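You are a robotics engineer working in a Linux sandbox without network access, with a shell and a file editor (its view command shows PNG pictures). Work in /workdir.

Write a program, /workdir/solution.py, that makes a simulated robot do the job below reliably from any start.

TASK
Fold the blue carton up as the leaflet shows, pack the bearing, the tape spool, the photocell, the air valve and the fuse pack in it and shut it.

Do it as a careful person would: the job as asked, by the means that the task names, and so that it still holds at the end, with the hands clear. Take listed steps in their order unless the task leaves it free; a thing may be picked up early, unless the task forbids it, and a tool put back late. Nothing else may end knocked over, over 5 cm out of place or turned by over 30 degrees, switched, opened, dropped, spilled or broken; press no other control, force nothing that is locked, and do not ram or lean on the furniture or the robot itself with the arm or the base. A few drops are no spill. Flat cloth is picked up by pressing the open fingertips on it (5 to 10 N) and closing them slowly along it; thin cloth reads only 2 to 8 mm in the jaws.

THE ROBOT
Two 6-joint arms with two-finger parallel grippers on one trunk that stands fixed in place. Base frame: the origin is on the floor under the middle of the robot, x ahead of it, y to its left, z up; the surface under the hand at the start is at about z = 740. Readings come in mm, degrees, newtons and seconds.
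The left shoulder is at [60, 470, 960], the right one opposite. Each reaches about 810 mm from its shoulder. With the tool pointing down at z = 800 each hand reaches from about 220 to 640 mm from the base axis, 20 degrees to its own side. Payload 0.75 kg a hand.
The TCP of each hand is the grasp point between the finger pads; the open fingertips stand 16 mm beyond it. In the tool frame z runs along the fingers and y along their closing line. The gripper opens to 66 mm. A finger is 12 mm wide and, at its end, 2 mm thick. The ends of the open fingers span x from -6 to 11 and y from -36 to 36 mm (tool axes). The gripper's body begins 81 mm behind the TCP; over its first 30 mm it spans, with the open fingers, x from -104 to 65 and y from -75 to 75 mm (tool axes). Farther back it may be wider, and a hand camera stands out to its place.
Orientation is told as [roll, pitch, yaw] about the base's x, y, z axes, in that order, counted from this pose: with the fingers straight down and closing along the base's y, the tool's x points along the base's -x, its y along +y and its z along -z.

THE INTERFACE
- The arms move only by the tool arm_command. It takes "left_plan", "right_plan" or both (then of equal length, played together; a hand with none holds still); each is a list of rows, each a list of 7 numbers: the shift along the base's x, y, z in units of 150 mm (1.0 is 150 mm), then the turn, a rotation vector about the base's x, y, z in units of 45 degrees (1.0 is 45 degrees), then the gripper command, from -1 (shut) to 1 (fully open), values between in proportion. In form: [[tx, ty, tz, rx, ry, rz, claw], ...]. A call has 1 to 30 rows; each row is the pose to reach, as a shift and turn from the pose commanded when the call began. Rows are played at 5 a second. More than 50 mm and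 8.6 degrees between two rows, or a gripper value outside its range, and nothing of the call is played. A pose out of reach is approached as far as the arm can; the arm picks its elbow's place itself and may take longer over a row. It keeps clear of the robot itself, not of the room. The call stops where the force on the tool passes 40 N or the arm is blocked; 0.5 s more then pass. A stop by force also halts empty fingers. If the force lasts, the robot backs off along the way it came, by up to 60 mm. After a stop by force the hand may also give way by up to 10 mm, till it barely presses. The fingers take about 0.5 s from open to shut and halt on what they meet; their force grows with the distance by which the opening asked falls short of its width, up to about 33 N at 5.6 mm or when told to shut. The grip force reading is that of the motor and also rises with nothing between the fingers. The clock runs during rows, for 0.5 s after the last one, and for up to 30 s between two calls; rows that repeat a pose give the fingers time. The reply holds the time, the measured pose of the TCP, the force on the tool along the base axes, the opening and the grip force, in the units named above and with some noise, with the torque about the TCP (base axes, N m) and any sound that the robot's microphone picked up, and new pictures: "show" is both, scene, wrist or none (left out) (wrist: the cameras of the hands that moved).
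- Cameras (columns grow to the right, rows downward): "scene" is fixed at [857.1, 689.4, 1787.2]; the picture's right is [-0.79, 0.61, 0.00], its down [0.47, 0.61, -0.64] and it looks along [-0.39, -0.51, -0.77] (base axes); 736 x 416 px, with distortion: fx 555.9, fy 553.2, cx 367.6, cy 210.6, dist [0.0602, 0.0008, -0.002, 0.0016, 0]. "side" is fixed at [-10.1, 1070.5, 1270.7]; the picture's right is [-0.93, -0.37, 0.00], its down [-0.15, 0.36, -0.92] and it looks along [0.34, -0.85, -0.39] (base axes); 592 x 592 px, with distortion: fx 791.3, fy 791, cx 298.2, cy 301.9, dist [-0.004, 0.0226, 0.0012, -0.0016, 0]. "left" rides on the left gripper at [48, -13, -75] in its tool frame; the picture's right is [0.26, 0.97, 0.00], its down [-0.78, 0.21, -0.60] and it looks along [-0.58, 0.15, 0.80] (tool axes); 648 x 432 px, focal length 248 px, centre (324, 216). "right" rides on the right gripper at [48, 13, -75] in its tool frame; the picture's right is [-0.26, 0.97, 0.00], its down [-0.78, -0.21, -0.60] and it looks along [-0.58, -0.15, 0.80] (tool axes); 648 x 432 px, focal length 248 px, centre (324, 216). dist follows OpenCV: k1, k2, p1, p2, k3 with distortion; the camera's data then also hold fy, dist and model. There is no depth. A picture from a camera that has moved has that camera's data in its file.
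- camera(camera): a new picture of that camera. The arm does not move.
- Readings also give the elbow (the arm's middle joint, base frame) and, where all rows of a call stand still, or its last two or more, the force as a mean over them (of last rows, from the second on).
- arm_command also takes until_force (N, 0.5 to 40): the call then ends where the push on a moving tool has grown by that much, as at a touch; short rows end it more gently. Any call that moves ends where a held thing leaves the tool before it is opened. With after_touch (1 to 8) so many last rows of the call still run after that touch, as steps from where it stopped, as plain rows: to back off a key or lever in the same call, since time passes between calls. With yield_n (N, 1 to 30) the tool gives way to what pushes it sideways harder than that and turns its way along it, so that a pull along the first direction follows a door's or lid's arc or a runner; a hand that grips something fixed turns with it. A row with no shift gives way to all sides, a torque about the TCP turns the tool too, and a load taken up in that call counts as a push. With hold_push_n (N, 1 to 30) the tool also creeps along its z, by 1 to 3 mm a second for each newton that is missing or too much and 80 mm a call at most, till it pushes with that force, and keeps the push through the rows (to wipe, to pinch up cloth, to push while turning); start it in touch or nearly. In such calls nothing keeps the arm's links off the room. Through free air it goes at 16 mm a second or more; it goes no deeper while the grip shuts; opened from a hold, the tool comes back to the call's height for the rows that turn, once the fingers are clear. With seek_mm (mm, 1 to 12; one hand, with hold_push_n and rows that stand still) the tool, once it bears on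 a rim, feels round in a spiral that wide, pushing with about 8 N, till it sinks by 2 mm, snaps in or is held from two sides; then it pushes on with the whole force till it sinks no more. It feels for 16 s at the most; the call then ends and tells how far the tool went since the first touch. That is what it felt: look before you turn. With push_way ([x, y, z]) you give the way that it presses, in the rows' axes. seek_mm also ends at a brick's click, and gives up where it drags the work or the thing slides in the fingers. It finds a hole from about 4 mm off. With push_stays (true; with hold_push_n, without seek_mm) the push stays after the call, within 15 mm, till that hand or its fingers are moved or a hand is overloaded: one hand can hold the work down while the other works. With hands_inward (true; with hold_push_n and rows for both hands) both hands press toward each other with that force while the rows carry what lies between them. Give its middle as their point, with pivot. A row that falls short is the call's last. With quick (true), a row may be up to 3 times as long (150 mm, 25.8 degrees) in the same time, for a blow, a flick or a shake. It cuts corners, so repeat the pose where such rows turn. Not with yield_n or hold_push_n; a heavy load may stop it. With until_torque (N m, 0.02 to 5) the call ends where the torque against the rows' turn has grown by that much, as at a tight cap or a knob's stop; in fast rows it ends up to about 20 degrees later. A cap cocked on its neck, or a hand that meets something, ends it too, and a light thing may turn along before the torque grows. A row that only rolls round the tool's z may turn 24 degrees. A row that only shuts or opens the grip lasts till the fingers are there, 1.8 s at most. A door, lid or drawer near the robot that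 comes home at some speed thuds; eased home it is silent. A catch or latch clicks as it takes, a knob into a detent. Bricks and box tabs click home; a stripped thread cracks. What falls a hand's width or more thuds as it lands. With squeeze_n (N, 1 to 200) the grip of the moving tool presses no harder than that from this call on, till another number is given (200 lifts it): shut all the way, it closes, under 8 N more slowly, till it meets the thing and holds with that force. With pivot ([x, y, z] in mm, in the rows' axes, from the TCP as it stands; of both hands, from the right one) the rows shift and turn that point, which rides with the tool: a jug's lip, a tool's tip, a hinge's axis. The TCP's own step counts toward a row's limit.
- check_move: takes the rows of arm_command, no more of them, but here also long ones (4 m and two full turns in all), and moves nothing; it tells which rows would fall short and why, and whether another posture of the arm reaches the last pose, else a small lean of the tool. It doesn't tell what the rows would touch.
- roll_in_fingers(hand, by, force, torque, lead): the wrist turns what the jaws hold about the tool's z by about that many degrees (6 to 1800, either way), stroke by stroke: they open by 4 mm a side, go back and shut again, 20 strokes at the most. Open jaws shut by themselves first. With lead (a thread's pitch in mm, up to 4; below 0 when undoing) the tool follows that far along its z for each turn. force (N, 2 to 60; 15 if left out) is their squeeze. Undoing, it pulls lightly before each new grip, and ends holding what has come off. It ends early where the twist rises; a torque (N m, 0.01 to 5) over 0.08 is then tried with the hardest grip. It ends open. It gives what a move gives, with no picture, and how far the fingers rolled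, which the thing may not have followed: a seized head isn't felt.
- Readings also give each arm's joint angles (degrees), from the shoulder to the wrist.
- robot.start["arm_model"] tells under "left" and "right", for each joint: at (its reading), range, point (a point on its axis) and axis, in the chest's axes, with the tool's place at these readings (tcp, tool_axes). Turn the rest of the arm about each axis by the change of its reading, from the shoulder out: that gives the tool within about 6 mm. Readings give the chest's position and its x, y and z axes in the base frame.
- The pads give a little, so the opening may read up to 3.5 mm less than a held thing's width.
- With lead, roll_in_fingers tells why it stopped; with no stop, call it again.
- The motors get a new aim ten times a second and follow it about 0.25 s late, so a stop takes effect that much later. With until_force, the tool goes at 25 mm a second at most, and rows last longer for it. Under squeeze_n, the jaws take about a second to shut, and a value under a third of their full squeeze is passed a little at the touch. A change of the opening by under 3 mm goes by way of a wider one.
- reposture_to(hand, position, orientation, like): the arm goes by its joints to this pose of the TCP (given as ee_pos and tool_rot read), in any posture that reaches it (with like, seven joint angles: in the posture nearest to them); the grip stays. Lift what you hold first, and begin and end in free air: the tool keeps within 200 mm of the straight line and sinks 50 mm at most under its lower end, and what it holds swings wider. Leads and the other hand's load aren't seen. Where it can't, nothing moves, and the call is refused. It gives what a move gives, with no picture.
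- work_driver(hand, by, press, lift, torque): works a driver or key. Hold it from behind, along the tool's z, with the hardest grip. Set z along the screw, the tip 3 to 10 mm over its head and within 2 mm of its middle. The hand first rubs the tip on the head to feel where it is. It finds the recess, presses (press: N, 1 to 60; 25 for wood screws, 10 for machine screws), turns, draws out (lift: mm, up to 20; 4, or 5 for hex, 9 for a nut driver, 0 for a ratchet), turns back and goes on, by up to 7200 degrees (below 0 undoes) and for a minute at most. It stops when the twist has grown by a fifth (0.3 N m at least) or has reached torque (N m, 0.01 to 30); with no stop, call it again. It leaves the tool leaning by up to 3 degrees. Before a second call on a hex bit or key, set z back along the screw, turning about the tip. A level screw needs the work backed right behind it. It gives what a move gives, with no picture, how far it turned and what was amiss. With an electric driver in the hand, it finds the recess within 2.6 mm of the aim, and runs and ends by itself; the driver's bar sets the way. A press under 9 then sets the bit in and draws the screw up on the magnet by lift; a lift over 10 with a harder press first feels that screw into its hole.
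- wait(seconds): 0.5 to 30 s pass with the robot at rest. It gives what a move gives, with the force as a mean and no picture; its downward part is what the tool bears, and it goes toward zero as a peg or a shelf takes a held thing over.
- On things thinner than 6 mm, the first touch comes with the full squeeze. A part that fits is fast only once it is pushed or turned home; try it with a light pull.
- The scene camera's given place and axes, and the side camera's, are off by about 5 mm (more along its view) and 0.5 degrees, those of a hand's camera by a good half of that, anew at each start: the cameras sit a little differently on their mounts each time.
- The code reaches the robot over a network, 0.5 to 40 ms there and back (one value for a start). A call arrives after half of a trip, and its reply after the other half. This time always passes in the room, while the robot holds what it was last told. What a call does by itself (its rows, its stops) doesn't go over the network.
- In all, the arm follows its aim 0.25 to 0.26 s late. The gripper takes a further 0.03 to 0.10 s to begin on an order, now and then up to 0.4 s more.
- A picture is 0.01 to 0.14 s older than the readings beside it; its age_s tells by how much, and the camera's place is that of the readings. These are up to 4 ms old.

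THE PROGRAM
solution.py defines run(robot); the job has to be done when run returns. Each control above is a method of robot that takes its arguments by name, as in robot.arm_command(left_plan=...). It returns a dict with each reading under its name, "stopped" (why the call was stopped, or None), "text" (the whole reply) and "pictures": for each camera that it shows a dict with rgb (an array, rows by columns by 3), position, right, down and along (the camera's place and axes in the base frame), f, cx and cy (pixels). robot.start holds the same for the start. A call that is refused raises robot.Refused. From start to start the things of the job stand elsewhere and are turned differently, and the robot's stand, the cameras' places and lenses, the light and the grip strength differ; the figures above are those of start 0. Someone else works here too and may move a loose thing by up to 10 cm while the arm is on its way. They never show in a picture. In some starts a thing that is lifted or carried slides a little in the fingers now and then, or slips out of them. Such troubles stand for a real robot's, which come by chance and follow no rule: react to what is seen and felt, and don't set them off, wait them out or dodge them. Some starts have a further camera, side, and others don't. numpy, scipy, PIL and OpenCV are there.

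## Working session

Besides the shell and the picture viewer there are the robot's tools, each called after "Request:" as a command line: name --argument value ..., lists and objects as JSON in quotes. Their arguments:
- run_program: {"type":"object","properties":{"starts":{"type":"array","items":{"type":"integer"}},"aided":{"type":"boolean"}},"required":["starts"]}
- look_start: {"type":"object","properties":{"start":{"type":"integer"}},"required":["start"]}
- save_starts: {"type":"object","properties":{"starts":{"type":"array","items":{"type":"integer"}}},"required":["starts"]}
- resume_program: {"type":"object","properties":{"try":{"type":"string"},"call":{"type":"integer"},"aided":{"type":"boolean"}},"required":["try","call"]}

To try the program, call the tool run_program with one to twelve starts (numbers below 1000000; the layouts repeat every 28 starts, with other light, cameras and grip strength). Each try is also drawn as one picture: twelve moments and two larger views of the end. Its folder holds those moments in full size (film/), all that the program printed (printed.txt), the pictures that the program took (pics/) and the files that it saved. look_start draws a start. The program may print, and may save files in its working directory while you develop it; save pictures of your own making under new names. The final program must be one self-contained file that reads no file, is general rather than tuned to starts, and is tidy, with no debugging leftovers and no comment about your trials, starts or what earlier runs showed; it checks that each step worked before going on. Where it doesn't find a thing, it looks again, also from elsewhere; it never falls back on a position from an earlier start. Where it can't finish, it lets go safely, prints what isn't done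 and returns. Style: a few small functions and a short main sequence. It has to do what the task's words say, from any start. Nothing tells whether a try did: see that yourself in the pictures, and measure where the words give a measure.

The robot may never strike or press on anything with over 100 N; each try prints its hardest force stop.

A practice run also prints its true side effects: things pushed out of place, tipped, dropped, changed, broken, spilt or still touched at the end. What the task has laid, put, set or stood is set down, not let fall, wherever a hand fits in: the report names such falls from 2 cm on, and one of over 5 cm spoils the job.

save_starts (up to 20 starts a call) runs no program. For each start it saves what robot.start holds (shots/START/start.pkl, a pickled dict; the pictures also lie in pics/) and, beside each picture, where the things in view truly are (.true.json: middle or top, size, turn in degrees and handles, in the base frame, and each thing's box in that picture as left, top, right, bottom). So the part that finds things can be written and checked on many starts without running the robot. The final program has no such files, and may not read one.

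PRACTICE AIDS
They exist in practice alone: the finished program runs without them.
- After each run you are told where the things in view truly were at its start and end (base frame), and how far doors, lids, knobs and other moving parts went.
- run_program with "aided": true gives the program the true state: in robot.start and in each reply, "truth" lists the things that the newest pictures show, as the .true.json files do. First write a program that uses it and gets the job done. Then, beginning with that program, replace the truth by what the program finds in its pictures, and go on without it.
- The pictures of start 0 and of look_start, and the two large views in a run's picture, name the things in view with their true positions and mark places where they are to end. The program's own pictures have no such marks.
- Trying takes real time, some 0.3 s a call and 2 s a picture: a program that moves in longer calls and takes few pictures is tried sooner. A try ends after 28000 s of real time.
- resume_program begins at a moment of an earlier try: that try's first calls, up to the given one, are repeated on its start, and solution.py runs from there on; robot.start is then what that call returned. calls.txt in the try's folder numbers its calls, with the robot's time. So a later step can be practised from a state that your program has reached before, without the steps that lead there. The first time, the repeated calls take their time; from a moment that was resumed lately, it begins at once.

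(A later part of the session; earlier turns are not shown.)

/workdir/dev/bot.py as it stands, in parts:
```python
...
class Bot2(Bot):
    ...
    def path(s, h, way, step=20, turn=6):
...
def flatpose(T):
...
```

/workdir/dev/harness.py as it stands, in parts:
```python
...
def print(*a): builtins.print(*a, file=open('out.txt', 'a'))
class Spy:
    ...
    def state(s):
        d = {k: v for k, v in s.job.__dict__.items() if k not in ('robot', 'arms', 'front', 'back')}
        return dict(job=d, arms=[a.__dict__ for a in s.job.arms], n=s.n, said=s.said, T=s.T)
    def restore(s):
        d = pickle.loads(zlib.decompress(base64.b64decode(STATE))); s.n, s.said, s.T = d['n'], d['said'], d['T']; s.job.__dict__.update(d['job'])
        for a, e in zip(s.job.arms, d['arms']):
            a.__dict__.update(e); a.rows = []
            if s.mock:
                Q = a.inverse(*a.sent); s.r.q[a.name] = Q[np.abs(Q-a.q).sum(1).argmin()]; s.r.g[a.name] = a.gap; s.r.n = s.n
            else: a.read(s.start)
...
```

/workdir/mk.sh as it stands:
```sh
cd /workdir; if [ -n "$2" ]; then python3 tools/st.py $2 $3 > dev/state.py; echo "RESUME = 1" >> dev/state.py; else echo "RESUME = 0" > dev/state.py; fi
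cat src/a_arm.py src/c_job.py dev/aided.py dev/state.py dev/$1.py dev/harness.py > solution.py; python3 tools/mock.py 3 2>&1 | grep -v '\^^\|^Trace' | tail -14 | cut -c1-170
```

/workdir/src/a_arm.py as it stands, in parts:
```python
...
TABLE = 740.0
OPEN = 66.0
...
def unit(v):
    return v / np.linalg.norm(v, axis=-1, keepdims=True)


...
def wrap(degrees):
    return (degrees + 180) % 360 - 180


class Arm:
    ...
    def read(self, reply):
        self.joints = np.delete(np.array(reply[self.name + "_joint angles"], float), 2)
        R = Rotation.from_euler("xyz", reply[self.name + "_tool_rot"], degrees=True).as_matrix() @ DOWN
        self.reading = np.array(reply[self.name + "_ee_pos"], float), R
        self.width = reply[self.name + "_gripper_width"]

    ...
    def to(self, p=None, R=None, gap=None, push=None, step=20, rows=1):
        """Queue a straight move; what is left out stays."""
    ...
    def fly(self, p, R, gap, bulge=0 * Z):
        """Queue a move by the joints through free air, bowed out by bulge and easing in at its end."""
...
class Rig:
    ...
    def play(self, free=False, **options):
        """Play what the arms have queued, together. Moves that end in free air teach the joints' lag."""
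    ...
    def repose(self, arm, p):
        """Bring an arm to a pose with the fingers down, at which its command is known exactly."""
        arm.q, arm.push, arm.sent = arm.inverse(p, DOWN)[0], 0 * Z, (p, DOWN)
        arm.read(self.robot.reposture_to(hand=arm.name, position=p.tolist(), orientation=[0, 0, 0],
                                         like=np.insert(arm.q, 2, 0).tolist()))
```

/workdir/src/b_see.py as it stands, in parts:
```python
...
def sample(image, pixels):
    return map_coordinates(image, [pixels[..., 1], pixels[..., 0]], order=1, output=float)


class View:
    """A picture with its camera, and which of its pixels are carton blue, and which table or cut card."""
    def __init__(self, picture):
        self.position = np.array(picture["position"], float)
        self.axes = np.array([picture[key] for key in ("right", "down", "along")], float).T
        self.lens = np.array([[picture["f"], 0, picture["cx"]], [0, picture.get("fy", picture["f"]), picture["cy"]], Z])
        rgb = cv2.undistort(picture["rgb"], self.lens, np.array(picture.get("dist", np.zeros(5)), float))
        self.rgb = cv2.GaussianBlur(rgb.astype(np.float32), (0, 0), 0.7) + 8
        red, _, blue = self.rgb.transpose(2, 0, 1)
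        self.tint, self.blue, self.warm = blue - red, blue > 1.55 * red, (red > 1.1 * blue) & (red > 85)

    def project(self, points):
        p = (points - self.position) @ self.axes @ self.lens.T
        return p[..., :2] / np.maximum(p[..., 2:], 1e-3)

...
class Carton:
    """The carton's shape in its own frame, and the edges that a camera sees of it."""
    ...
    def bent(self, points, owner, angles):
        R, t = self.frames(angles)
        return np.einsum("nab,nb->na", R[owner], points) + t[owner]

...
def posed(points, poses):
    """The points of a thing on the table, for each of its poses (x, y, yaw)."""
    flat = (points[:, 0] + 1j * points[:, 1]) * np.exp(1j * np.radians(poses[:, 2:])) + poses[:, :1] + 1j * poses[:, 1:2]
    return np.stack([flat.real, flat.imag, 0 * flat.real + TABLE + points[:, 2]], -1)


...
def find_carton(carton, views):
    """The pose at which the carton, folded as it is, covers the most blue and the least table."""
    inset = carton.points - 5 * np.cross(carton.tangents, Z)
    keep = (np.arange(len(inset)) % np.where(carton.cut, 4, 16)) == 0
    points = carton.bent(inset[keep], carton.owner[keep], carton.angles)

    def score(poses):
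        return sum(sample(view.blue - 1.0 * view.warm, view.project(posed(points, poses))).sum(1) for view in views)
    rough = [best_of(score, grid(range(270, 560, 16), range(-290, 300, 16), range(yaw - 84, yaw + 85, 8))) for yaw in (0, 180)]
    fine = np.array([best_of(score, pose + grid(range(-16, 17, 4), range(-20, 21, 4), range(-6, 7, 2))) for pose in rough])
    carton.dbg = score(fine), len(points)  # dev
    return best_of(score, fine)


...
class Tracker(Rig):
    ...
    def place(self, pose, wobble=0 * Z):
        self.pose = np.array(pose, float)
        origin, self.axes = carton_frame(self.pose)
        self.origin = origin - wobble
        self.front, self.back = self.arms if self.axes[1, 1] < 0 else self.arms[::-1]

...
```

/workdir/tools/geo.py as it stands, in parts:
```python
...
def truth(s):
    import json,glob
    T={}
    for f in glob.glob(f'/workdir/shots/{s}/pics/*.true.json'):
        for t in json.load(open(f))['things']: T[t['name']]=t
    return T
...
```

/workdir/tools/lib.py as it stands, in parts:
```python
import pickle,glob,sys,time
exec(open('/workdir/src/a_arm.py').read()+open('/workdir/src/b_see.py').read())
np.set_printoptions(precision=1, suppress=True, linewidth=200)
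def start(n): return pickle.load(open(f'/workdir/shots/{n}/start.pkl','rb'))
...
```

View /workdir/tmp/m.png

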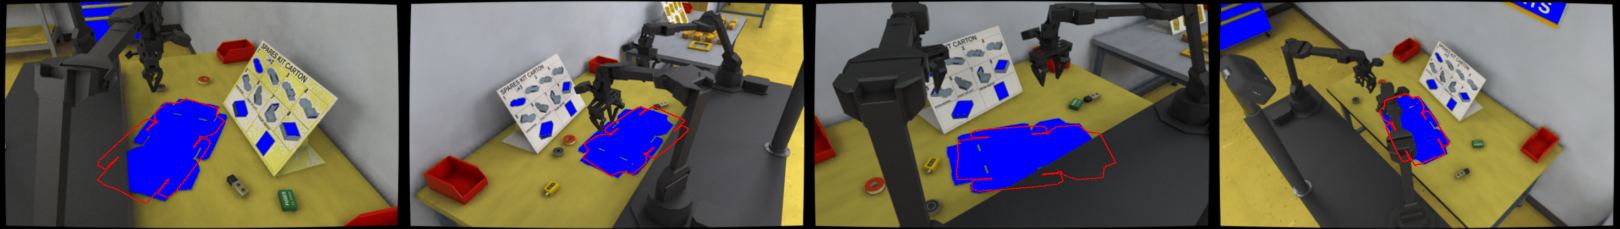

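```bash
cd /workdir && python3 - <<'EOF'
s=open('/workdir/src/b_see.py').read()
a=s.index('    """The pose at which the carton, folded');b=s.index("    rough = ")
s=s[:a]+'''    """The pose at which the carton, folded as it is, has the most blue inside its cut edges and table outside."""
    rim = np.flatnonzero(carton.cut)[::5]
    points = np.vstack([carton.bent(carton.points[rim] + out * np.cross(carton.tangents[rim], Z), carton.owner[rim],
                                    carton.angles) for out in (-12, 12)])

    def score(poses):
        blue = sum(sample(view.blue - 1.0 * view.warm, view.project(posed(points, poses))) for view in views)
        return blue @ np.repeat([1, -1], len(rim))
'''+s[b:]
s=s.replace("blue > 1.55 * red","blue > 1.45 * red")
open('/workdir/src/b_see.py','w').write(s)
EOF
cat > tmp/t3.py <<'EOF'
exec(open('/workdir/tools/lib.py').read());sys.path[:0]=['tools'];import geo
for cams in(['scene'],['scene','left','right']):
  E=[];M=[]
  for n in range(28):
    c=Carton();t=time.time();p=find_carton(c,[View(start(n)['pictures'][k]) for k in cams]);x,y,a=geo.flatpose(geo.truth(n))
    E.append(np.r_[p[:2]-[x,y],wrap(p[2]-np.degrees(a))]);M.append(100*min(c.dbg[0])/max(c.dbg[0]))
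  print(np.abs(E).max(0),np.abs(E).argmax(0),np.std(E,0),np.sort(M)[-4:],time.time()-t)
EOF
python3 tmp/t3.py
```

```text
[14.6 25.2  2. ] [16  9  2] [ 7.1 10.7  0.9] [67.4 68.7 69.  72.1] 0.5060892105102539
[12.3 14.9  2.5] [13 17 16] [5.9 8.3 1.2] [76.5 78.  79.9 80.4] 1.4739234447479248
```

```bash
cd /workdir && cp src/c_job.py dev/old_job.py && cat > src/c_job.py <<'EOF'


def tool_axes(lean, facing):
    """Tool axes with the fingers leaning so many degrees toward x and y, and the camera looking that way."""
    z = unit(np.tan(np.radians(lean)) - Z)
    y = unit(np.cross(facing, z))
    return np.stack([np.cross(y, z), y, z], 1)


class Job(Tracker):
    def survey(self):
        views = {name: View(self.robot.start["pictures"][name]) for name in ("scene", "left", "right")}
        self.place(find_carton(self.carton, views.values()))
        for arm in self.arms:
            self.repose(arm, np.array([390, 220 * arm.side, 1000.0]))
        for i, (p, lean, facing) in enumerate((([400, 230, 250], 0 * X, X), ([500, 290, 230], 12 * X, X), ([370, 290, 230], -18 * X, X),
                                ([420, 200, 170], -8 * X - 20 * Y, -Y), ([350, 150, 160], 10 * X + 10 * Y, X - Y))):
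            for arm in self.arms:
                mirror = np.array([1, arm.side, 1])
                arm.fly(p * mirror + TABLE * Z, tool_axes(lean * mirror, facing * mirror), OPEN)
                arm.to()
            reply = self.play(free=True, show="both" if i < 3 else "wrist")
EOF
cat > dev/aided.py <<'EOF'
TH = {'left': np.array([0.47,0.27,-0.13,-1.7,0.07,0.21,-1.13,-1.78,2.86,0.2,-0.18,0.85,0.76,-1.94,-1.97,0.22,-0.1,-0.13,0.02]), 'right': np.array([0.17,0.5,-0.36,-0.71,-2.61,2.7,-10.74,-4.23,-0.99,0.87,-0.04,-0.3,1.24,-1.31,2.64,1.44,-0.,-0.4,-0.04])}
class DevJob(Job): pass
EOF
printf 'def main(j):\n    j.survey()\n' > dev/g1.py; sed -i 's#src/a_arm.py src/c_job.py#src/*.py#; s#mock.py 3#mock.py ${S:-3}#' mk.sh; sh mk.sh g1
```

```text
  File "/workdir/solution.py", line 553, in run
    try: main(job)
  File "/workdir/solution.py", line 507, in main
    j.survey()
  File "/workdir/solution.py", line 495, in survey
    self.repose(arm, np.array([390, 220 * arm.side, 1000.0]))
  File "/workdir/solution.py", line 220, in repose
    arm.read(self.robot.reposture_to(hand=arm.name, position=p.tolist(), orientation=[0, 0, 0],
                                     like=np.insert(arm.q, 2, 0).tolist()))
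  File "/workdir/solution.py", line 546, in reposture_to
    def reposture_to(s, **kw): return s.call('reposture_to', kw)
  File "/workdir/solution.py", line 521, in call
    s.log.append(dict(tag=tag, r=r, last=s.last, n=s.n, kw=kw, state=pickle.dumps(s.state())))
_pickle.PicklingError: Can't pickle <class '<run_path>.Carton'>: import of module '<run_path>' failed
```

```bash
cd /workdir && df -h . | tail -1; du -sh runs; python3 - <<'EOF'
s=open('dev/harness.py').read()
s=s.replace("('robot', 'arms', 'front', 'back')}","('robot', 'arms', 'front', 'back', 'carton', 'views')}").replace("return dict(job=d,","return dict(job=d, angles=s.job.carton.angles,").replace("s.job.__dict__.update(d['job'])","s.job.__dict__.update(d['job']); s.job.carton.angles = d['angles']; s.job.place(s.job.pose)")
open('dev/harness.py','w').write(s)
EOF
sh mk.sh g1
```

```text
/dev/vda        252G  2.9G   79G   4% /
1.4G	runs
ok 7 calls 11 s
```

Request:
run_program --starts '[1,3,4,8,9,15,18,23,24,26]'

```text
start 1: the program ran to its end; ended at 15 s after 7 calls; force stops 0; side effects: none; picture: runs/047_start1/film.png
truly, at the start (base frame, mm): blue carton middle [382.0, -70.0, 741.0], turned -166.0 degrees; bearing middle [324.0, 228.0, 749.0], turned 43.0 degrees; blue carton inside top [383.0, -72.0, 743.0], turned -166.0 degrees; tape spool middle [611.0, 108.0, 749.0], turned 43.0 degrees; photocell middle [422.0, 236.0, 749.0], turned 140.0 degrees; air valve middle [491.0, -444.0, 750.0], turned -60.0 degrees; fuse pack middle [595.0, -356.0, 749.0], turned -17.0 degrees; blue carton back wall middle [408.0, -173.0, 741.0], turned to -0.0 degrees (shut 90.0, open 0.0); blue carton right back ear middle [291.0, -202.0, 741.0], turned to 0.0 degrees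 (shut 90.0, open 0.0); blue carton lid middle [433.0, -270.0, 741.0], turned to 0.0 degrees (shut 90.0, open 0.0); blue carton right lid wing middle [326.0, -300.0, 741.0], turned to 0.0 degrees (shut 90.0, open 0.0); blue carton right side middle [265.0, -100.0, 741.0], turned to 0.0 degrees (shut 90.0, open 0.0); blue carton left back ear middle [525.0, -143.0, 741.0], turned to 0.0 degrees (shut 90.0, open 0.0); blue carton left lid wing middle [541.0, -246.0, 741.0], turned to 0.0 degrees (shut 90.0, open 0.0); blue carton left side middle [499.0, -41.0, 741.0], turned to 0.0 degrees (shut 90.0, open 0.0); blue carton lid flap middle [456.0, -363.0, 741.0], turned to 0.0 degrees (shut 90.0, open 0.0)
truly, at the end (base frame, mm): blue carton middle [382.0, -70.0, 741.0], turned -166.0 degrees; bearing middle [324.0, 228.0, 749.0], turned 43.0 degrees; blue carton inside top [383.0, -72.0, 743.0], turned -166.0 degrees; tape spool middle [611.0, 108.0, 749.0], turned 43.0 degrees; photocell middle [422.0, 236.0, 749.0], turned 140.0 degrees; air valve middle [491.0, -444.0, 750.0], turned -60.0 degrees; fuse pack middle [595.0, -356.0, 749.0], turned -17.0 degrees; blue carton inner wall middle [343.0, 85.0, 741.0], turned to 0.0 degrees (shut 90.0, open 0.0); blue carton back wall middle [408.0, -173.0, 741.0], turned to -0.0 degrees (shut 90.0, open 0.0); blue carton right back ear middle [291.0, -202.0, 741.0], turned to 0.0 degrees (shut 90.0, open 0.0); blue carton wall top middle [350.0, 59.0, 741.0], turned to -0.0 degrees (shut 90.0, open 0.0); blue carton right side middle [265.0, -100.0, 741.0], turned to 0.0 degrees (shut 90.0, open 0.0); blue carton front wall middle [356.0, 32.0, 741.0], turned to -0.0 degrees (shut 90.0, open 0.0); blue carton left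 front ear middle [473.0, 63.0, 741.0], turned to -0.0 degrees (shut 90.0, open 0.0); blue carton lid middle [433.0, -270.0, 741.0], turned to 0.0 degrees (shut 90.0, open 0.0); blue carton right lid wing middle [326.0, -300.0, 741.0], turned to 0.0 degrees (shut 90.0, open 0.0)
truly, parts that move: blue carton back wall turns from 90 (shut) to 0 (open) degrees: -0 at the start, -0 to -0 on the way, -0 at the end; blue carton right back ear turns from 90 (shut) to 0 (open) degrees: 0 at the start, 0 to 0 on the way, 0 at the end; blue carton lid turns from 90 (shut) to 0 (open) degrees: 0 at the start, 0 to 0 on the way, 0 at the end; blue carton right lid wing turns from 90 (shut) to 0 (open) degrees: 0 at the start, 0 to 0 on the way, 0 at the end; blue carton right side turns from 90 (shut) to 0 (open) degrees: 0 at the start, 0 to 0 on the way, 0 at the end; blue carton left back ear turns from 90 (shut) to 0 (open) degrees: 0 at the start, 0 to 0 on the way, 0 at the end; blue carton left lid wing turns from 90 (shut) to 0 (open) degrees: 0 at the start, 0 to 0 on the way, 0 at the end; blue carton left side turns from 90 (shut) to 0 (open) degrees: 0 at the start, 0 to 0 on the way, 0 at the end

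start 3: the program ran to its end; ended at 15 s after 7 calls; force stops 0; side effects: none; picture: runs/047_start3/film.png
truly, at the start (base frame, mm): blue carton middle [396.0, 20.0, 741.0], turned 173.0 degrees; bearing middle [374.0, 360.0, 749.0], turned -137.0 degrees; blue carton inside top [396.0, 19.0, 743.0], turned 173.0 degrees; tape spool middle [529.0, 282.0, 749.0], turned 66.0 degrees; photocell middle [266.0, 235.0, 749.0], turned -103.0 degrees; air valve middle [468.0, -368.0, 750.0], turned -5.0 degrees; fuse pack middle [299.0, -407.0, 749.0], turned -82.0 degrees; blue carton right front ear middle [291.0, 142.0, 741.0], turned to -0.0 degrees (shut 90.0, open 0.0); blue carton front wall middle [410.0, 125.0, 741.0], turned to -0.0 degrees (shut 90.0, open 0.0); blue carton wall top middle [414.0, 152.0, 741.0], turned to -0.0 degrees (shut 90.0, open 0.0); blue carton inner wall middle [417.0, 179.0, 741.0], turned to 0.0 degrees (shut 90.0, open 0.0); blue carton right side middle [277.0, 36.0, 741.0], turned to 0.0 degrees (shut 90.0, open 0.0); blue carton right lid wing middle [260.0, -173.0, 741.0], turned to 0.0 degrees (shut 90.0, open 0.0); blue carton lid middle [370.0, -184.0, 741.0], turned to 0.0 degrees (shut 90.0, open 0.0); blue carton back wall middle [383.0, -85.0, 741.0], turned to -0.0 degrees (shut 90.0, open 0.0); blue carton right back ear middle [263.0, -68.0, 741.0], turned to 0.0 degrees (shut 90.0, open 0.0)
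truly, at the end (base frame, mm): blue carton middle [396.0, 20.0, 741.0], turned 173.0 degrees; bearing middle [374.0, 360.0, 749.0], turned -137.0 degrees; blue carton inside top [396.0, 19.0, 743.0], turned 173.0 degrees; tape spool middle [529.0, 282.0, 749.0], turned 66.0 degrees; photocell middle [266.0, 235.0, 749.0], turned -103.0 degrees; air valve middle [468.0, -368.0, 750.0], turned -5.0 degrees; fuse pack middle [299.0, -407.0, 749.0], turned -82.0 degrees; blue carton lid middle [370.0, -184.0, 741.0], turned to 0.0 degrees (shut 90.0, open 0.0); blue carton front wall middle [410.0, 125.0, 741.0], turned to -0.0 degrees (shut 90.0, open 0.0); blue carton wall top middle [414.0, 152.0, 741.0], turned to -0.0 degrees (shut 90.0, open 0.0); blue carton right front ear middle [291.0, 142.0, 741.0], turned to -0.0 degrees (shut 90.0, open 0.0); blue carton back wall middle [383.0, -85.0, 741.0], turned to -0.0 degrees (shut 90.0, open 0.0); blue carton inner wall middle [417.0, 179.0, 741.0], turned to 0.0 degrees (shut 90.0, open 0.0); blue carton right lid wing middle [260.0, -173.0, 741.0], turned to 0.0 degrees (shut 90.0, open 0.0); blue carton right back ear middle [263.0, -68.0, 741.0], turned to 0.0 degrees (shut 90.0, open 0.0); blue carton right side middle [277.0, 36.0, 741.0], turned to 0.0 degrees (shut 90.0, open 0.0)
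truly, parts that move: blue carton right front ear turns from 90 (shut) to 0 (open) degrees: -0 at the start, -0 to -0 on the way, -0 at the end; blue carton front wall turns from 90 (shut) to 0 (open) degrees: -0 at the start, -0 to -0 on the way, -0 at the end; blue carton wall top turns from 90 (shut) to 0 (open) degrees: -0 at the start, -0 to -0 on the way, -0 at the end; blue carton inner wall turns from 90 (shut) to 0 (open) degrees: 0 at the start, 0 to 0 on the way, 0 at the end; blue carton right side turns from 90 (shut) to 0 (open) degrees: 0 at the start, 0 to 0 on the way, 0 at the end; blue carton right lid wing turns from 90 (shut) to 0 (open) degrees: 0 at the start, 0 to 0 on the way, 0 at the end; blue carton lid turns from 90 (shut) to 0 (open) degrees: 0 at the start, 0 to 0 on the way, 0 at the end; blue carton back wall turns from 90 (shut) to 0 (open) degrees: -0 at the start, -0 to -0 on the way, -0 at the end

start 4: the program ran to its end; ended at 15 s after 7 calls; force stops 0; side effects: none; picture: runs/047_start4/film.png
truly, at the start (base frame, mm): blue carton middle [401.0, 98.0, 741.0], turned 163.0 degrees; bearing middle [708.0, 277.0, 749.0], turned -125.0 degrees; blue carton inside top [400.0, 96.0, 743.0], turned 163.0 degrees; tape spool middle [293.0, 454.0, 749.0], turned -105.0 degrees; photocell middle [347.0, 334.0, 749.0], turned -14.0 degrees; air valve middle [329.0, -356.0, 750.0], turned -23.0 degrees; fuse pack middle [429.0, -330.0, 749.0], turned 23.0 degrees; blue carton lid middle [339.0, -99.0, 741.0], turned to 0.0 degrees (shut 90.0, open 0.0); blue carton lid flap middle [311.0, -191.0, 741.0], turned to 0.0 degrees (shut 90.0, open 0.0); blue carton right lid wing middle [233.0, -70.0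, 741.0], turned to 0.0 degrees (shut 90.0, open 0.0); blue carton back wall middle [369.0, -3.0, 741.0], turned to -0.0 degrees (shut 90.0, open 0.0); blue carton left lid wing middle [444.0, -135.0, 741.0], turned to 0.0 degrees (shut 90.0, open 0.0); blue carton right back ear middle [254.0, 33.0, 741.0], turned to 0.0 degrees (shut 90.0, open 0.0); blue carton left back ear middle [484.0, -39.0, 741.0], turned to 0.0 degrees (shut 90.0, open 0.0); blue carton right front ear middle [317.0, 236.0, 741.0], turned to -0.0 degrees (shut 90.0, open 0.0); blue carton wall top middle [440.0, 225.0, 741.0], turned to -0.0 degrees (shut 90.0, open 0.0)
truly, at the end (base frame, mm): blue carton middle [401.0, 98.0, 741.0], turned 163.0 degrees; bearing middle [708.0, 277.0, 749.0], turned -125.0 degrees; blue carton inside top [400.0, 96.0, 743.0], turned 163.0 degrees; tape spool middle [293.0, 454.0, 749.0], turned -105.0 degrees; photocell middle [347.0, 334.0, 749.0], turned -14.0 degrees; air valve middle [329.0, -356.0, 750.0], turned -23.0 degrees; fuse pack middle [429.0, -330.0, 749.0], turned 23.0 degrees; blue carton lid middle [339.0, -99.0, 741.0], turned to 0.0 degrees (shut 90.0, open 0.0); blue carton lid flap middle [311.0, -191.0, 741.0], turned to 0.0 degrees (shut 90.0, open 0.0); blue carton right side middle [285.0, 133.0, 741.0], turned to 0.0 degrees (shut 90.0, open 0.0); blue carton front wall middle [432.0, 199.0, 741.0], turned to -0.0 degrees (shut 90.0, open 0.0); blue carton right front ear middle [317.0, 236.0, 741.0], turned to -0.0 degrees (shut 90.0, open 0.0); blue carton left lid wing middle [444.0, -135.0, 741.0], turned to 0.0 degrees (shut 90.0, open 0.0); blue carton wall top middle [440.0, 225.0, 741.0], turned to -0.0 degrees (shut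 90.0, open 0.0); blue carton right lid wing middle [233.0, -70.0, 741.0], turned to 0.0 degrees (shut 90.0, open 0.0); blue carton back wall middle [369.0, -3.0, 741.0], turned to -0.0 degrees (shut 90.0, open 0.0)
truly, parts that move: blue carton lid turns from 90 (shut) to 0 (open) degrees: 0 at the start, 0 to 0 on the way, 0 at the end; blue carton lid flap turns from 90 (shut) to 0 (open) degrees: 0 at the start, 0 to 0 on the way, 0 at the end; blue carton right lid wing turns from 90 (shut) to 0 (open) degrees: 0 at the start, 0 to 0 on the way, 0 at the end; blue carton back wall turns from 90 (shut) to 0 (open) degrees: -0 at the start, -0 to -0 on the way, -0 at the end; blue carton left lid wing turns from 90 (shut) to 0 (open) degrees: 0 at the start, 0 to 0 on the way, 0 at the end; blue carton right back ear turns from 90 (shut) to 0 (open) degrees: 0 at the start, 0 to 0 on the way, 0 at the end; blue carton left back ear turns from 90 (shut) to 0 (open) degrees: 0 at the start, 0 to 0 on the way, 0 at the end; blue carton right front ear turns from 90 (shut) to 0 (open) degrees: -0 at the start, -0 to -0 on the way, -0 at the end

start 8: the program ran to its end; ended at 15 s after 7 calls; force stops 0; side effects: none; picture: runs/047_start8/film.png
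truly, at the start (base frame, mm): blue carton middle [462.0, 4.0, 741.0], turned 167.0 degrees; bearing middle [310.0, 318.0, 749.0], turned -162.0 degrees; blue carton inside top [462.0, 3.0, 743.0], turned 167.0 degrees; tape spool middle [392.0, 268.0, 749.0], turned 166.0 degrees; photocell middle [677.0, 280.0, 749.0], turned 93.0 degrees; air valve middle [406.0, -379.0, 750.0], turned 75.0 degrees; fuse pack middle [498.0, -388.0, 749.0], turned -138.0 degrees; blue carton right front ear middle [370.0, 137.0, 741.0], turned to -0.0 degrees (shut 90.0, open 0.0); blue carton right side middle [345.0, 32.0, 741.0], turned to 0.0 degrees (shut 90.0, open 0.0); blue carton front wall middle [487.0, 107.0, 741.0], turned to -0.0 degrees (shut 90.0, open 0.0); blue carton wall top middle [493.0, 134.0, 741.0], turned to -0.0 degrees (shut 90.0, open 0.0); blue carton inner wall middle [499.0, 160.0, 741.0], turned to 0.0 degrees (shut 90.0, open 0.0); blue carton right back ear middle [321.0, -70.0, 741.0], turned to 0.0 degrees (shut 90.0, open 0.0); blue carton right lid wing middle [306.0, -174.0, 741.0], turned to 0.0 degrees (shut 90.0, open 0.0); blue carton back wall middle [438.0, -99.0, 741.0], turned to -0.0 degrees (shut 90.0, open 0.0); blue carton lid middle [414.0, -196.0, 741.0], turned to 0.0 degrees (shut 90.0, open 0.0)
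truly, at the end (base frame, mm): blue carton middle [462.0, 4.0, 741.0], turned 167.0 degrees; bearing middle [310.0, 318.0, 749.0], turned -162.0 degrees; blue carton inside top [462.0, 3.0, 743.0], turned 167.0 degrees; tape spool middle [392.0, 268.0, 749.0], turned 166.0 degrees; photocell middle [677.0, 280.0, 749.0], turned 93.0 degrees; air valve middle [406.0, -379.0, 750.0], turned 75.0 degrees; fuse pack middle [498.0, -388.0, 749.0], turned -138.0 degrees; blue carton right front ear middle [370.0, 137.0, 741.0], turned to -0.0 degrees (shut 90.0, open 0.0); blue carton right lid wing middle [306.0, -174.0, 741.0], turned to 0.0 degrees (shut 90.0, open 0.0); blue carton right back ear middle [321.0, -70.0, 741.0], turned to 0.0 degrees (shut 90.0, open 0.0); blue carton lid middle [414.0, -196.0, 741.0], turned to 0.0 degrees (shut 90.0, open 0.0); blue carton back wall middle [438.0, -99.0, 741.0], turned to -0.0 degrees (shut 90.0, open 0.0); blue carton right side middle [345.0, 32.0, 741.0], turned to 0.0 degrees (shut 90.0, open 0.0); blue carton front wall middle [487.0, 107.0, 741.0], turned to -0.0 degrees (shut 90.0, open 0.0); blue carton wall top middle [493.0, 134.0, 741.0], turned to -0.0 degrees (shut 90.0, open 0.0); blue carton inner wall middle [499.0, 160.0, 741.0], turned to 0.0 degrees (shut 90.0, open 0.0)
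truly, parts that move: blue carton right front ear turns from 90 (shut) to 0 (open) degrees: -0 at the start, -0 to -0 on the way, -0 at the end; blue carton right side turns from 90 (shut) to 0 (open) degrees: 0 at the start, 0 to 0 on the way, 0 at the end; blue carton front wall turns from 90 (shut) to 0 (open) degrees: -0 at the start, -0 to -0 on the way, -0 at the end; blue carton wall top turns from 90 (shut) to 0 (open) degrees: -0 at the start, -0 to -0 on the way, -0 at the end; blue carton inner wall turns from 90 (shut) to 0 (open) degrees: 0 at the start, 0 to 0 on the way, 0 at the end; blue carton right back ear turns from 90 (shut) to 0 (open) degrees: 0 at the start, 0 to 0 on the way, 0 at the end; blue carton right lid wing turns from 90 (shut) to 0 (open) degrees: 0 at the start, 0 to 0 on the way, 0 at the end; blue carton back wall turns from 90 (shut) to 0 (open) degrees: -0 at the start, -0 to -0 on the way, -0 at the end

start 9: the program ran to its end; ended at 16 s after 7 calls; force stops 0; side effects: none; picture: runs/047_start9/film.png
truly, at the start (base frame, mm): blue carton middle [365.0, 149.0, 741.0], turned 176.0 degrees; bearing middle [568.0, 329.0, 749.0], turned -12.0 degrees; blue carton inside top [365.0, 147.0, 743.0], turned 176.0 degrees; tape spool middle [574.0, 240.0, 749.0], turned 12.0 degrees; photocell middle [473.0, 509.0, 749.0], turned 87.0 degrees; air valve middle [325.0, -222.0, 750.0], turned 54.0 degrees; fuse pack middle [561.0, -168.0, 749.0], turned 169.0 degrees; blue carton inner wall middle [377.0, 309.0, 741.0], turned to 0.0 degrees (shut 90.0, open 0.0); blue carton wall top middle [375.0, 282.0, 741.0], turned to -0.0 degrees (shut 90.0, open 0.0); blue carton front wall middle [373.0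, 254.0, 741.0], turned to -0.0 degrees (shut 90.0, open 0.0); blue carton lid middle [350.0, -57.0, 741.0], turned to 0.0 degrees (shut 90.0, open 0.0); blue carton right front ear middle [253.0, 265.0, 741.0], turned to -0.0 degrees (shut 90.0, open 0.0); blue carton back wall middle [358.0, 43.0, 741.0], turned to -0.0 degrees (shut 90.0, open 0.0); blue carton right lid wing middle [240.0, -52.0, 741.0], turned to 0.0 degrees (shut 90.0, open 0.0); blue carton lid flap middle [344.0, -153.0, 741.0], turned to 0.0 degrees (shut 90.0, open 0.0); blue carton left lid wing middle [460.0, -68.0, 741.0], turned to 0.0 degrees (shut 90.0, open 0.0)
truly, at the end (base frame, mm): blue carton middle [365.0, 149.0, 741.0], turned 176.0 degrees; bearing middle [568.0, 329.0, 749.0], turned -12.0 degrees; blue carton inside top [365.0, 147.0, 743.0], turned 176.0 degrees; tape spool middle [574.0, 240.0, 749.0], turned 12.0 degrees; photocell middle [473.0, 509.0, 749.0], turned 87.0 degrees; air valve middle [325.0, -222.0, 750.0], turned 54.0 degrees; fuse pack middle [561.0, -168.0, 749.0], turned 169.0 degrees; blue carton lid flap middle [344.0, -153.0, 741.0], turned to 0.0 degrees (shut 90.0, open 0.0); blue carton lid middle [350.0, -57.0, 741.0], turned to 0.0 degrees (shut 90.0, open 0.0); blue carton back wall middle [358.0, 43.0, 741.0], turned to -0.0 degrees (shut 90.0, open 0.0); blue carton right side middle [245.0, 158.0, 741.0], turned to 0.0 degrees (shut 90.0, open 0.0); blue carton front wall middle [373.0, 254.0, 741.0], turned to -0.0 degrees (shut 90.0, open 0.0); blue carton left side middle [486.0, 140.0, 741.0], turned to 0.0 degrees (shut 90.0, open 0.0); blue carton left lid wing middle [460.0, -68.0, 741.0], turned to 0.0 degrees (shut 90.0, open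 0.0); blue carton wall top middle [375.0, 282.0, 741.0], turned to -0.0 degrees (shut 90.0, open 0.0); blue carton right back ear middle [238.0, 53.0, 741.0], turned to 0.0 degrees (shut 90.0, open 0.0)
truly, parts that move: blue carton inner wall turns from 90 (shut) to 0 (open) degrees: 0 at the start, 0 to 0 on the way, 0 at the end; blue carton wall top turns from 90 (shut) to 0 (open) degrees: -0 at the start, -0 to -0 on the way, -0 at the end; blue carton front wall turns from 90 (shut) to 0 (open) degrees: -0 at the start, -0 to -0 on the way, -0 at the end; blue carton lid turns from 90 (shut) to 0 (open) degrees: 0 at the start, 0 to 0 on the way, 0 at the end; blue carton right front ear turns from 90 (shut) to 0 (open) degrees: -0 at the start, -0 to -0 on the way, -0 at the end; blue carton back wall turns from 90 (shut) to 0 (open) degrees: -0 at the start, -0 to -0 on the way, -0 at the end; blue carton right lid wing turns from 90 (shut) to 0 (open) degrees: 0 at the start, 0 to 0 on the way, 0 at the end; blue carton lid flap turns from 90 (shut) to 0 (open) degrees: 0 at the start, 0 to 0 on the way, 0 at the end

start 15: the program ran to its end; ended at 15 s after 7 calls; force stops 0; side effects: none; picture: runs/047_start15/film.png
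truly, at the start (base frame, mm): blue carton middle [400.0, 68.0, 741.0], turned -179.0 degrees; bearing middle [329.0, 313.0, 749.0], turned 91.0 degrees; blue carton inside top [400.0, 66.0, 743.0], turned -179.0 degrees; tape spool middle [480.0, 408.0, 749.0], turned -31.0 degrees; photocell middle [482.0, 323.0, 749.0], turned 8.0 degrees; air valve middle [335.0, -335.0, 750.0], turned 25.0 degrees; fuse pack middle [492.0, -426.0, 749.0], turned -14.0 degrees; blue carton right lid wing middle [291.0, -142.0, 741.0], turned to 0.0 degrees (shut 90.0, open 0.0); blue carton lid middle [402.0, -138.0, 741.0], turned to 0.0 degrees (shut 90.0, open 0.0); blue carton inner wall middle [399.0, 228.0, 741.0], turned to 0.0 degrees (shut 90.0, open 0.0); blue carton wall top middle [399.0, 201.0, 741.0], turned to -0.0 degrees (shut 90.0, open 0.0); blue carton right back ear middle [281.0, -38.0, 741.0], turned to 0.0 degrees (shut 90.0, open 0.0); blue carton back wall middle [401.0, -38.0, 741.0], turned to -0.0 degrees (shut 90.0, open 0.0); blue carton front wall middle [399.0, 174.0, 741.0], turned to -0.0 degrees (shut 90.0, open 0.0); blue carton lid flap middle [403.0, -234.0, 741.0], turned to 0.0 degrees (shut 90.0, open 0.0); blue carton right front ear middle [279.0, 174.0, 741.0], turned to -0.0 degrees (shut 90.0, open 0.0)
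truly, at the end (base frame, mm): blue carton middle [400.0, 68.0, 741.0], turned -179.0 degrees; bearing middle [329.0, 313.0, 749.0], turned 91.0 degrees; blue carton inside top [400.0, 66.0, 743.0], turned -179.0 degrees; tape spool middle [480.0, 408.0, 749.0], turned -31.0 degrees; photocell middle [482.0, 323.0, 749.0], turned 8.0 degrees; air valve middle [335.0, -335.0, 750.0], turned 25.0 degrees; fuse pack middle [492.0, -426.0, 749.0], turned -14.0 degrees; blue carton lid middle [402.0, -138.0, 741.0], turned to 0.0 degrees (shut 90.0, open 0.0); blue carton right lid wing middle [291.0, -142.0, 741.0], turned to 0.0 degrees (shut 90.0, open 0.0); blue carton front wall middle [399.0, 174.0, 741.0], turned to -0.0 degrees (shut 90.0, open 0.0); blue carton right front ear middle [279.0, 174.0, 741.0], turned to -0.0 degrees (shut 90.0, open 0.0); blue carton wall top middle [399.0, 201.0, 741.0], turned to -0.0 degrees (shut 90.0, open 0.0); blue carton lid flap middle [403.0, -234.0, 741.0], turned to 0.0 degrees (shut 90.0, open 0.0); blue carton inner wall middle [399.0, 228.0, 741.0], turned to 0.0 degrees (shut 90.0, open 0.0); blue carton right side middle [279.0, 67.0, 741.0], turned to 0.0 degrees (shut 90.0, open 0.0); blue carton back wall middle [401.0, -38.0, 741.0], turned to -0.0 degrees (shut 90.0, open 0.0)
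truly, parts that move: blue carton right lid wing turns from 90 (shut) to 0 (open) degrees: 0 at the start, 0 to 0 on the way, 0 at the end; blue carton lid turns from 90 (shut) to 0 (open) degrees: 0 at the start, 0 to 0 on the way, 0 at the end; blue carton inner wall turns from 90 (shut) to 0 (open) degrees: 0 at the start, 0 to 0 on the way, 0 at the end; blue carton wall top turns from 90 (shut) to 0 (open) degrees: -0 at the start, -0 to -0 on the way, -0 at the end; blue carton right back ear turns from 90 (shut) to 0 (open) degrees: 0 at the start, 0 to 0 on the way, 0 at the end; blue carton back wall turns from 90 (shut) to 0 (open) degrees: -0 at the start, -0 to -0 on the way, -0 at the end; blue carton front wall turns from 90 (shut) to 0 (open) degrees: -0 at the start, -0 to -0 on the way, -0 at the end; blue carton lid flap turns from 90 (shut) to 0 (open) degrees: 0 at the start, 0 to 0 on the way, 0 at the end

start 18: the program ran to its end; ended at 16 s after 7 calls; force stops 0; side effects: none; picture: runs/047_start18/film.png
truly, at the start (base frame, mm): blue carton middle [409.0, 69.0, 741.0], turned 169.0 degrees; bearing middle [395.0, 422.0, 749.0], turned -99.0 degrees; blue carton inside top [409.0, 68.0, 743.0], turned 169.0 degrees; tape spool middle [606.0, 346.0, 749.0], turned 164.0 degrees; photocell middle [282.0, 403.0, 749.0], turned -60.0 degrees; air valve middle [430.0, -415.0, 750.0], turned 61.0 degrees; fuse pack middle [541.0, -255.0, 749.0], turned 13.0 degrees; blue carton inner wall middle [440.0, 227.0, 741.0], turned to 0.0 degrees (shut 90.0, open 0.0); blue carton wall top middle [434.0, 200.0, 741.0], turned to -0.0 degrees (shut 90.0, open 0.0); blue carton right back ear middle [271.0, -11.0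, 741.0], turned to 0.0 degrees (shut 90.0, open 0.0); blue carton right front ear middle [311.0, 198.0, 741.0], turned to -0.0 degrees (shut 90.0, open 0.0); blue carton front wall middle [429.0, 173.0, 741.0], turned to -0.0 degrees (shut 90.0, open 0.0); blue carton right lid wing middle [262.0, -115.0, 741.0], turned to 0.0 degrees (shut 90.0, open 0.0); blue carton back wall middle [390.0, -34.0, 741.0], turned to -0.0 degrees (shut 90.0, open 0.0); blue carton lid middle [371.0, -133.0, 741.0], turned to 0.0 degrees (shut 90.0, open 0.0); blue carton right side middle [291.0, 92.0, 741.0], turned to 0.0 degrees (shut 90.0, open 0.0)
truly, at the end (base frame, mm): blue carton middle [409.0, 69.0, 741.0], turned 169.0 degrees; bearing middle [395.0, 422.0, 749.0], turned -99.0 degrees; blue carton inside top [409.0, 68.0, 743.0], turned 169.0 degrees; tape spool middle [606.0, 346.0, 749.0], turned 164.0 degrees; photocell middle [282.0, 403.0, 749.0], turned -60.0 degrees; air valve middle [430.0, -415.0, 750.0], turned 61.0 degrees; fuse pack middle [541.0, -255.0, 749.0], turned 13.0 degrees; blue carton lid middle [371.0, -133.0, 741.0], turned to 0.0 degrees (shut 90.0, open 0.0); blue carton right front ear middle [311.0, 198.0, 741.0], turned to -0.0 degrees (shut 90.0, open 0.0); blue carton lid flap middle [353.0, -228.0, 741.0], turned to 0.0 degrees (shut 90.0, open 0.0); blue carton right side middle [291.0, 92.0, 741.0], turned to 0.0 degrees (shut 90.0, open 0.0); blue carton right lid wing middle [262.0, -115.0, 741.0], turned to 0.0 degrees (shut 90.0, open 0.0); blue carton front wall middle [429.0, 173.0, 741.0], turned to -0.0 degrees (shut 90.0, open 0.0); blue carton wall top middle [434.0, 200.0, 741.0], turned to -0.0 degrees (shut 90.0, open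 0.0); blue carton back wall middle [390.0, -34.0, 741.0], turned to -0.0 degrees (shut 90.0, open 0.0); blue carton inner wall middle [440.0, 227.0, 741.0], turned to 0.0 degrees (shut 90.0, open 0.0)
truly, parts that move: blue carton inner wall turns from 90 (shut) to 0 (open) degrees: 0 at the start, 0 to 0 on the way, 0 at the end; blue carton wall top turns from 90 (shut) to 0 (open) degrees: -0 at the start, -0 to -0 on the way, -0 at the end; blue carton right back ear turns from 90 (shut) to 0 (open) degrees: 0 at the start, 0 to 0 on the way, 0 at the end; blue carton right front ear turns from 90 (shut) to 0 (open) degrees: -0 at the start, -0 to -0 on the way, -0 at the end; blue carton front wall turns from 90 (shut) to 0 (open) degrees: -0 at the start, -0 to -0 on the way, -0 at the end; blue carton right lid wing turns from 90 (shut) to 0 (open) degrees: 0 at the start, 0 to 0 on the way, 0 at the end; blue carton back wall turns from 90 (shut) to 0 (open) degrees: -0 at the start, -0 to -0 on the way, -0 at the end; blue carton lid turns from 90 (shut) to 0 (open) degrees: 0 at the start, 0 to 0 on the way, 0 at the end

start 23: the program ran to its end; ended at 16 s after 7 calls; force stops 0; side effects: none; picture: runs/047_start23/film.png
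truly, at the start (base frame, mm): blue carton middle [477.0, -56.0, 741.0], turned -175.0 degrees; bearing middle [450.0, 419.0, 749.0], turned 63.0 degrees; blue carton inside top [478.0, -57.0, 743.0], turned -175.0 degrees; tape spool middle [703.0, 198.0, 749.0], turned -156.0 degrees; photocell middle [653.0, 113.0, 749.0], turned 179.0 degrees; air valve middle [540.0, -524.0, 750.0], turned 96.0 degrees; fuse pack middle [384.0, -483.0, 749.0], turned 37.0 degrees; blue carton right back ear middle [367.0, -171.0, 741.0], turned to 0.0 degrees (shut 90.0, open 0.0); blue carton right lid wing middle [386.0, -274.0, 741.0], turned to 0.0 degrees (shut 90.0, open 0.0); blue carton back wall middle [487.0, -161.0, 741.0], turned to -0.0 degrees (shut 90.0, open 0.0); blue carton right side middle [357.0, -67.0, 741.0], turned to 0.0 degrees (shut 90.0, open 0.0); blue carton lid middle [496.0, -261.0, 741.0], turned to 0.0 degrees (shut 90.0, open 0.0); blue carton lid flap middle [505.0, -357.0, 741.0], turned to 0.0 degrees (shut 90.0, open 0.0); blue carton right front ear middle [348.0, 40.0, 741.0], turned to -0.0 degrees (shut 90.0, open 0.0); blue carton left lid wing middle [606.0, -254.0, 741.0], turned to 0.0 degrees (shut 90.0, open 0.0); blue carton left back ear middle [607.0, -150.0, 741.0], turned to 0.0 degrees (shut 90.0, open 0.0)
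truly, at the end (base frame, mm): blue carton middle [477.0, -56.0, 741.0], turned -175.0 degrees; bearing middle [450.0, 419.0, 749.0], turned 63.0 degrees; blue carton inside top [478.0, -57.0, 743.0], turned -175.0 degrees; tape spool middle [703.0, 198.0, 749.0], turned -156.0 degrees; photocell middle [653.0, 113.0, 749.0], turned 179.0 degrees; air valve middle [540.0, -524.0, 750.0], turned 96.0 degrees; fuse pack middle [384.0, -483.0, 749.0], turned 37.0 degrees; blue carton right back ear middle [367.0, -171.0, 741.0], turned to 0.0 degrees (shut 90.0, open 0.0); blue carton right side middle [357.0, -67.0, 741.0], turned to 0.0 degrees (shut 90.0, open 0.0); blue carton right front ear middle [348.0, 40.0, 741.0], turned to -0.0 degrees (shut 90.0, open 0.0); blue carton inner wall middle [463.0, 104.0, 741.0], turned to 0.0 degrees (shut 90.0, open 0.0); blue carton right lid wing middle [386.0, -274.0, 741.0], turned to 0.0 degrees (shut 90.0, open 0.0); blue carton back wall middle [487.0, -161.0, 741.0], turned to -0.0 degrees (shut 90.0, open 0.0); blue carton wall top middle [465.0, 77.0, 741.0], turned to -0.0 degrees (shut 90.0, open 0.0); blue carton front wall middle [468.0, 50.0, 741.0], turned to -0.0 degrees (shut 90.0, open 0.0); blue carton lid middle [496.0, -261.0, 741.0], turned to 0.0 degrees (shut 90.0, open 0.0)
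truly, parts that move: blue carton right back ear turns from 90 (shut) to 0 (open) degrees: 0 at the start, 0 to 0 on the way, 0 at the end; blue carton right lid wing turns from 90 (shut) to 0 (open) degrees: 0 at the start, 0 to 0 on the way, 0 at the end; blue carton back wall turns from 90 (shut) to 0 (open) degrees: -0 at the start, -0 to -0 on the way, -0 at the end; blue carton right side turns from 90 (shut) to 0 (open) degrees: 0 at the start, 0 to 0 on the way, 0 at the end; blue carton lid turns from 90 (shut) to 0 (open) degrees: 0 at the start, 0 to 0 on the way, 0 at the end; blue carton lid flap turns from 90 (shut) to 0 (open) degrees: 0 at the start, 0 to 0 on the way, 0 at the end; blue carton right front ear turns from 90 (shut) to 0 (open) degrees: -0 at the start, -0 to -0 on the way, -0 at the end; blue carton left lid wing turns from 90 (shut) to 0 (open) degrees: 0 at the start, 0 to 0 on the way, 0 at the end

start 24: the program ran to its end; ended at 16 s after 7 calls; force stops 0; side effects: none; picture: runs/047_start24/film.png
truly, at the start (base frame, mm): blue carton middle [432.0, 118.0, 741.0], turned 164.0 degrees; bearing middle [377.0, 334.0, 749.0], turned -120.0 degrees; blue carton inside top [432.0, 116.0, 743.0], turned 164.0 degrees; tape spool middle [573.0, 344.0, 749.0], turned -109.0 degrees; photocell middle [468.0, 381.0, 749.0], turned 130.0 degrees; air valve middle [655.0, -229.0, 750.0], turned -108.0 degrees; fuse pack middle [285.0, -251.0, 749.0], turned -6.0 degrees; blue carton right lid wing middle [267.0, -52.0, 741.0], turned to 0.0 degrees (shut 90.0, open 0.0); blue carton lid middle [374.0, -80.0, 741.0], turned to 0.0 degrees (shut 90.0, open 0.0); blue carton right front ear middle [347.0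, 255.0, 741.0], turned to -0.0 degrees (shut 90.0, open 0.0); blue carton right back ear middle [287.0, 51.0, 741.0], turned to 0.0 degrees (shut 90.0, open 0.0); blue carton lid flap middle [347.0, -172.0, 741.0], turned to 0.0 degrees (shut 90.0, open 0.0); blue carton back wall middle [402.0, 17.0, 741.0], turned to -0.0 degrees (shut 90.0, open 0.0); blue carton right side middle [316.0, 152.0, 741.0], turned to 0.0 degrees (shut 90.0, open 0.0); blue carton front wall middle [462.0, 219.0, 741.0], turned to -0.0 degrees (shut 90.0, open 0.0); blue carton wall top middle [470.0, 246.0, 741.0], turned to -0.0 degrees (shut 90.0, open 0.0)
truly, at the end (base frame, mm): blue carton middle [432.0, 118.0, 741.0], turned 164.0 degrees; bearing middle [377.0, 334.0, 749.0], turned -120.0 degrees; blue carton inside top [432.0, 116.0, 743.0], turned 164.0 degrees; tape spool middle [573.0, 344.0, 749.0], turned -109.0 degrees; photocell middle [468.0, 381.0, 749.0], turned 130.0 degrees; air valve middle [655.0, -229.0, 750.0], turned -108.0 degrees; fuse pack middle [285.0, -251.0, 749.0], turned -6.0 degrees; blue carton lid flap middle [347.0, -172.0, 741.0], turned to 0.0 degrees (shut 90.0, open 0.0); blue carton right side middle [316.0, 152.0, 741.0], turned to 0.0 degrees (shut 90.0, open 0.0); blue carton lid middle [374.0, -80.0, 741.0], turned to 0.0 degrees (shut 90.0, open 0.0); blue carton right front ear middle [347.0, 255.0, 741.0], turned to -0.0 degrees (shut 90.0, open 0.0); blue carton right back ear middle [287.0, 51.0, 741.0], turned to 0.0 degrees (shut 90.0, open 0.0); blue carton right lid wing middle [267.0, -52.0, 741.0], turned to 0.0 degrees (shut 90.0, open 0.0); blue carton front wall middle [462.0, 219.0, 741.0], turned to -0.0 degrees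 (shut 90.0, open 0.0); blue carton left lid wing middle [479.0, -114.0, 741.0], turned to 0.0 degrees (shut 90.0, open 0.0); blue carton back wall middle [402.0, 17.0, 741.0], turned to -0.0 degrees (shut 90.0, open 0.0)
truly, parts that move: blue carton right lid wing turns from 90 (shut) to 0 (open) degrees: 0 at the start, 0 to 0 on the way, 0 at the end; blue carton lid turns from 90 (shut) to 0 (open) degrees: 0 at the start, 0 to 0 on the way, 0 at the end; blue carton right front ear turns from 90 (shut) to 0 (open) degrees: -0 at the start, -0 to -0 on the way, -0 at the end; blue carton right back ear turns from 90 (shut) to 0 (open) degrees: 0 at the start, 0 to 0 on the way, 0 at the end; blue carton lid flap turns from 90 (shut) to 0 (open) degrees: 0 at the start, 0 to 0 on the way, 0 at the end; blue carton back wall turns from 90 (shut) to 0 (open) degrees: -0 at the start, -0 to -0 on the way, -0 at the end; blue carton right side turns from 90 (shut) to 0 (open) degrees: 0 at the start, 0 to 0 on the way, 0 at the end; blue carton front wall turns from 90 (shut) to 0 (open) degrees: -0 at the start, -0 to -0 on the way, -0 at the end

start 26: the program ran to its end; ended at 16 s after 7 calls; force stops 0; side effects: none; picture: runs/047_start26/film.png
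truly, at the start (base frame, mm): blue carton middle [495.0, -214.0, 741.0], turned 22.0 degrees; bearing middle [328.0, 162.0, 749.0], turned -136.0 degrees; blue carton inside top [494.0, -212.0, 743.0], turned 22.0 degrees; tape spool middle [601.0, 71.0, 749.0], turned -102.0 degrees; photocell middle [551.0, 229.0, 749.0], turned 78.0 degrees; air valve middle [312.0, -373.0, 750.0], turned 26.0 degrees; fuse pack middle [380.0, -460.0, 749.0], turned 135.0 degrees; blue carton left front ear middle [422.0, -358.0, 741.0], turned to -0.0 degrees (shut 90.0, open 0.0); blue carton inner wall middle [554.0, -363.0, 741.0], turned to 0.0 degrees (shut 90.0, open 0.0); blue carton wall top middle [544.0, -338.0, 741.0], turned to -0.0 degrees (shut 90.0, open 0.0); blue carton front wall middle [534.0, -312.0, 741.0], turned to -0.0 degrees (shut 90.0, open 0.0); blue carton left side middle [382.0, -258.0, 741.0], turned to 0.0 degrees (shut 90.0, open 0.0); blue carton right front ear middle [646.0, -270.0, 741.0], turned to -0.0 degrees (shut 90.0, open 0.0); blue carton lid flap middle [383.0, 67.0, 741.0], turned to 0.0 degrees (shut 90.0, open 0.0); blue carton left lid wing middle [315.0, -60.0, 741.0], turned to 0.0 degrees (shut 90.0, open 0.0); blue carton left back ear middle [344.0, -161.0, 741.0], turned to 0.0 degrees (shut 90.0, open 0.0)
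truly, at the end (base frame, mm): blue carton middle [495.0, -214.0, 741.0], turned 22.0 degrees; bearing middle [328.0, 162.0, 749.0], turned -136.0 degrees; blue carton inside top [494.0, -212.0, 743.0], turned 22.0 degrees; tape spool middle [601.0, 71.0, 749.0], turned -102.0 degrees; photocell middle [551.0, 229.0, 749.0], turned 78.0 degrees; air valve middle [312.0, -373.0, 750.0], turned 26.0 degrees; fuse pack middle [380.0, -460.0, 749.0], turned 135.0 degrees; blue carton left back ear middle [344.0, -161.0, 741.0], turned to 0.0 degrees (shut 90.0, open 0.0); blue carton lid flap middle [383.0, 67.0, 741.0], turned to 0.0 degrees (shut 90.0, open 0.0); blue carton left lid wing middle [315.0, -60.0, 741.0], turned to 0.0 degrees (shut 90.0, open 0.0); blue carton back wall middle [456.0, -116.0, 741.0], turned to -0.0 degrees (shut 90.0, open 0.0); blue carton left side middle [382.0, -258.0, 741.0], turned to 0.0 degrees (shut 90.0, open 0.0); blue carton lid middle [419.0, -22.0, 741.0], turned to 0.0 degrees (shut 90.0, open 0.0); blue carton right lid wing middle [520.0, 21.0, 741.0], turned to 0.0 degrees (shut 90.0, open 0.0); blue carton left front ear middle [422.0, -358.0, 741.0], turned to -0.0 degrees (shut 90.0, open 0.0); blue carton right back ear middle [568.0, -72.0, 741.0], turned to 0.0 degrees (shut 90.0, open 0.0)
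truly, parts that move: blue carton left front ear turns from 90 (shut) to 0 (open) degrees: -0 at the start, -0 to -0 on the way, -0 at the end; blue carton inner wall turns from 90 (shut) to 0 (open) degrees: 0 at the start, 0 to 0 on the way, 0 at the end; blue carton wall top turns from 90 (shut) to 0 (open) degrees: -0 at the start, -0 to -0 on the way, -0 at the end; blue carton front wall turns from 90 (shut) to 0 (open) degrees: -0 at the start, -0 to -0 on the way, -0 at the end; blue carton left side turns from 90 (shut) to 0 (open) degrees: 0 at the start, 0 to 0 on the way, 0 at the end; blue carton right front ear turns from 90 (shut) to 0 (open) degrees: -0 at the start, -0 to -0 on the way, -0 at the end; blue carton lid flap turns from 90 (shut) to 0 (open) degrees: 0 at the start, 0 to 0 on the way, 0 at the end; blue carton left lid wing turns from 90 (shut) to 0 (open) degrees: 0 at the start, 0 to 0 on the way, 0 at the end
```

```bash
cd /workdir; ls runs | tail -10; cat runs/04[7-9]*/out.txt runs/05*/out.txt | grep '!!' | head
```

```text
047_start1
047_start15
047_start18
047_start23
047_start24
047_start26
047_start3
047_start4
047_start8
047_start9cat: 'runs/05*/out.txt': No such file or directory
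```

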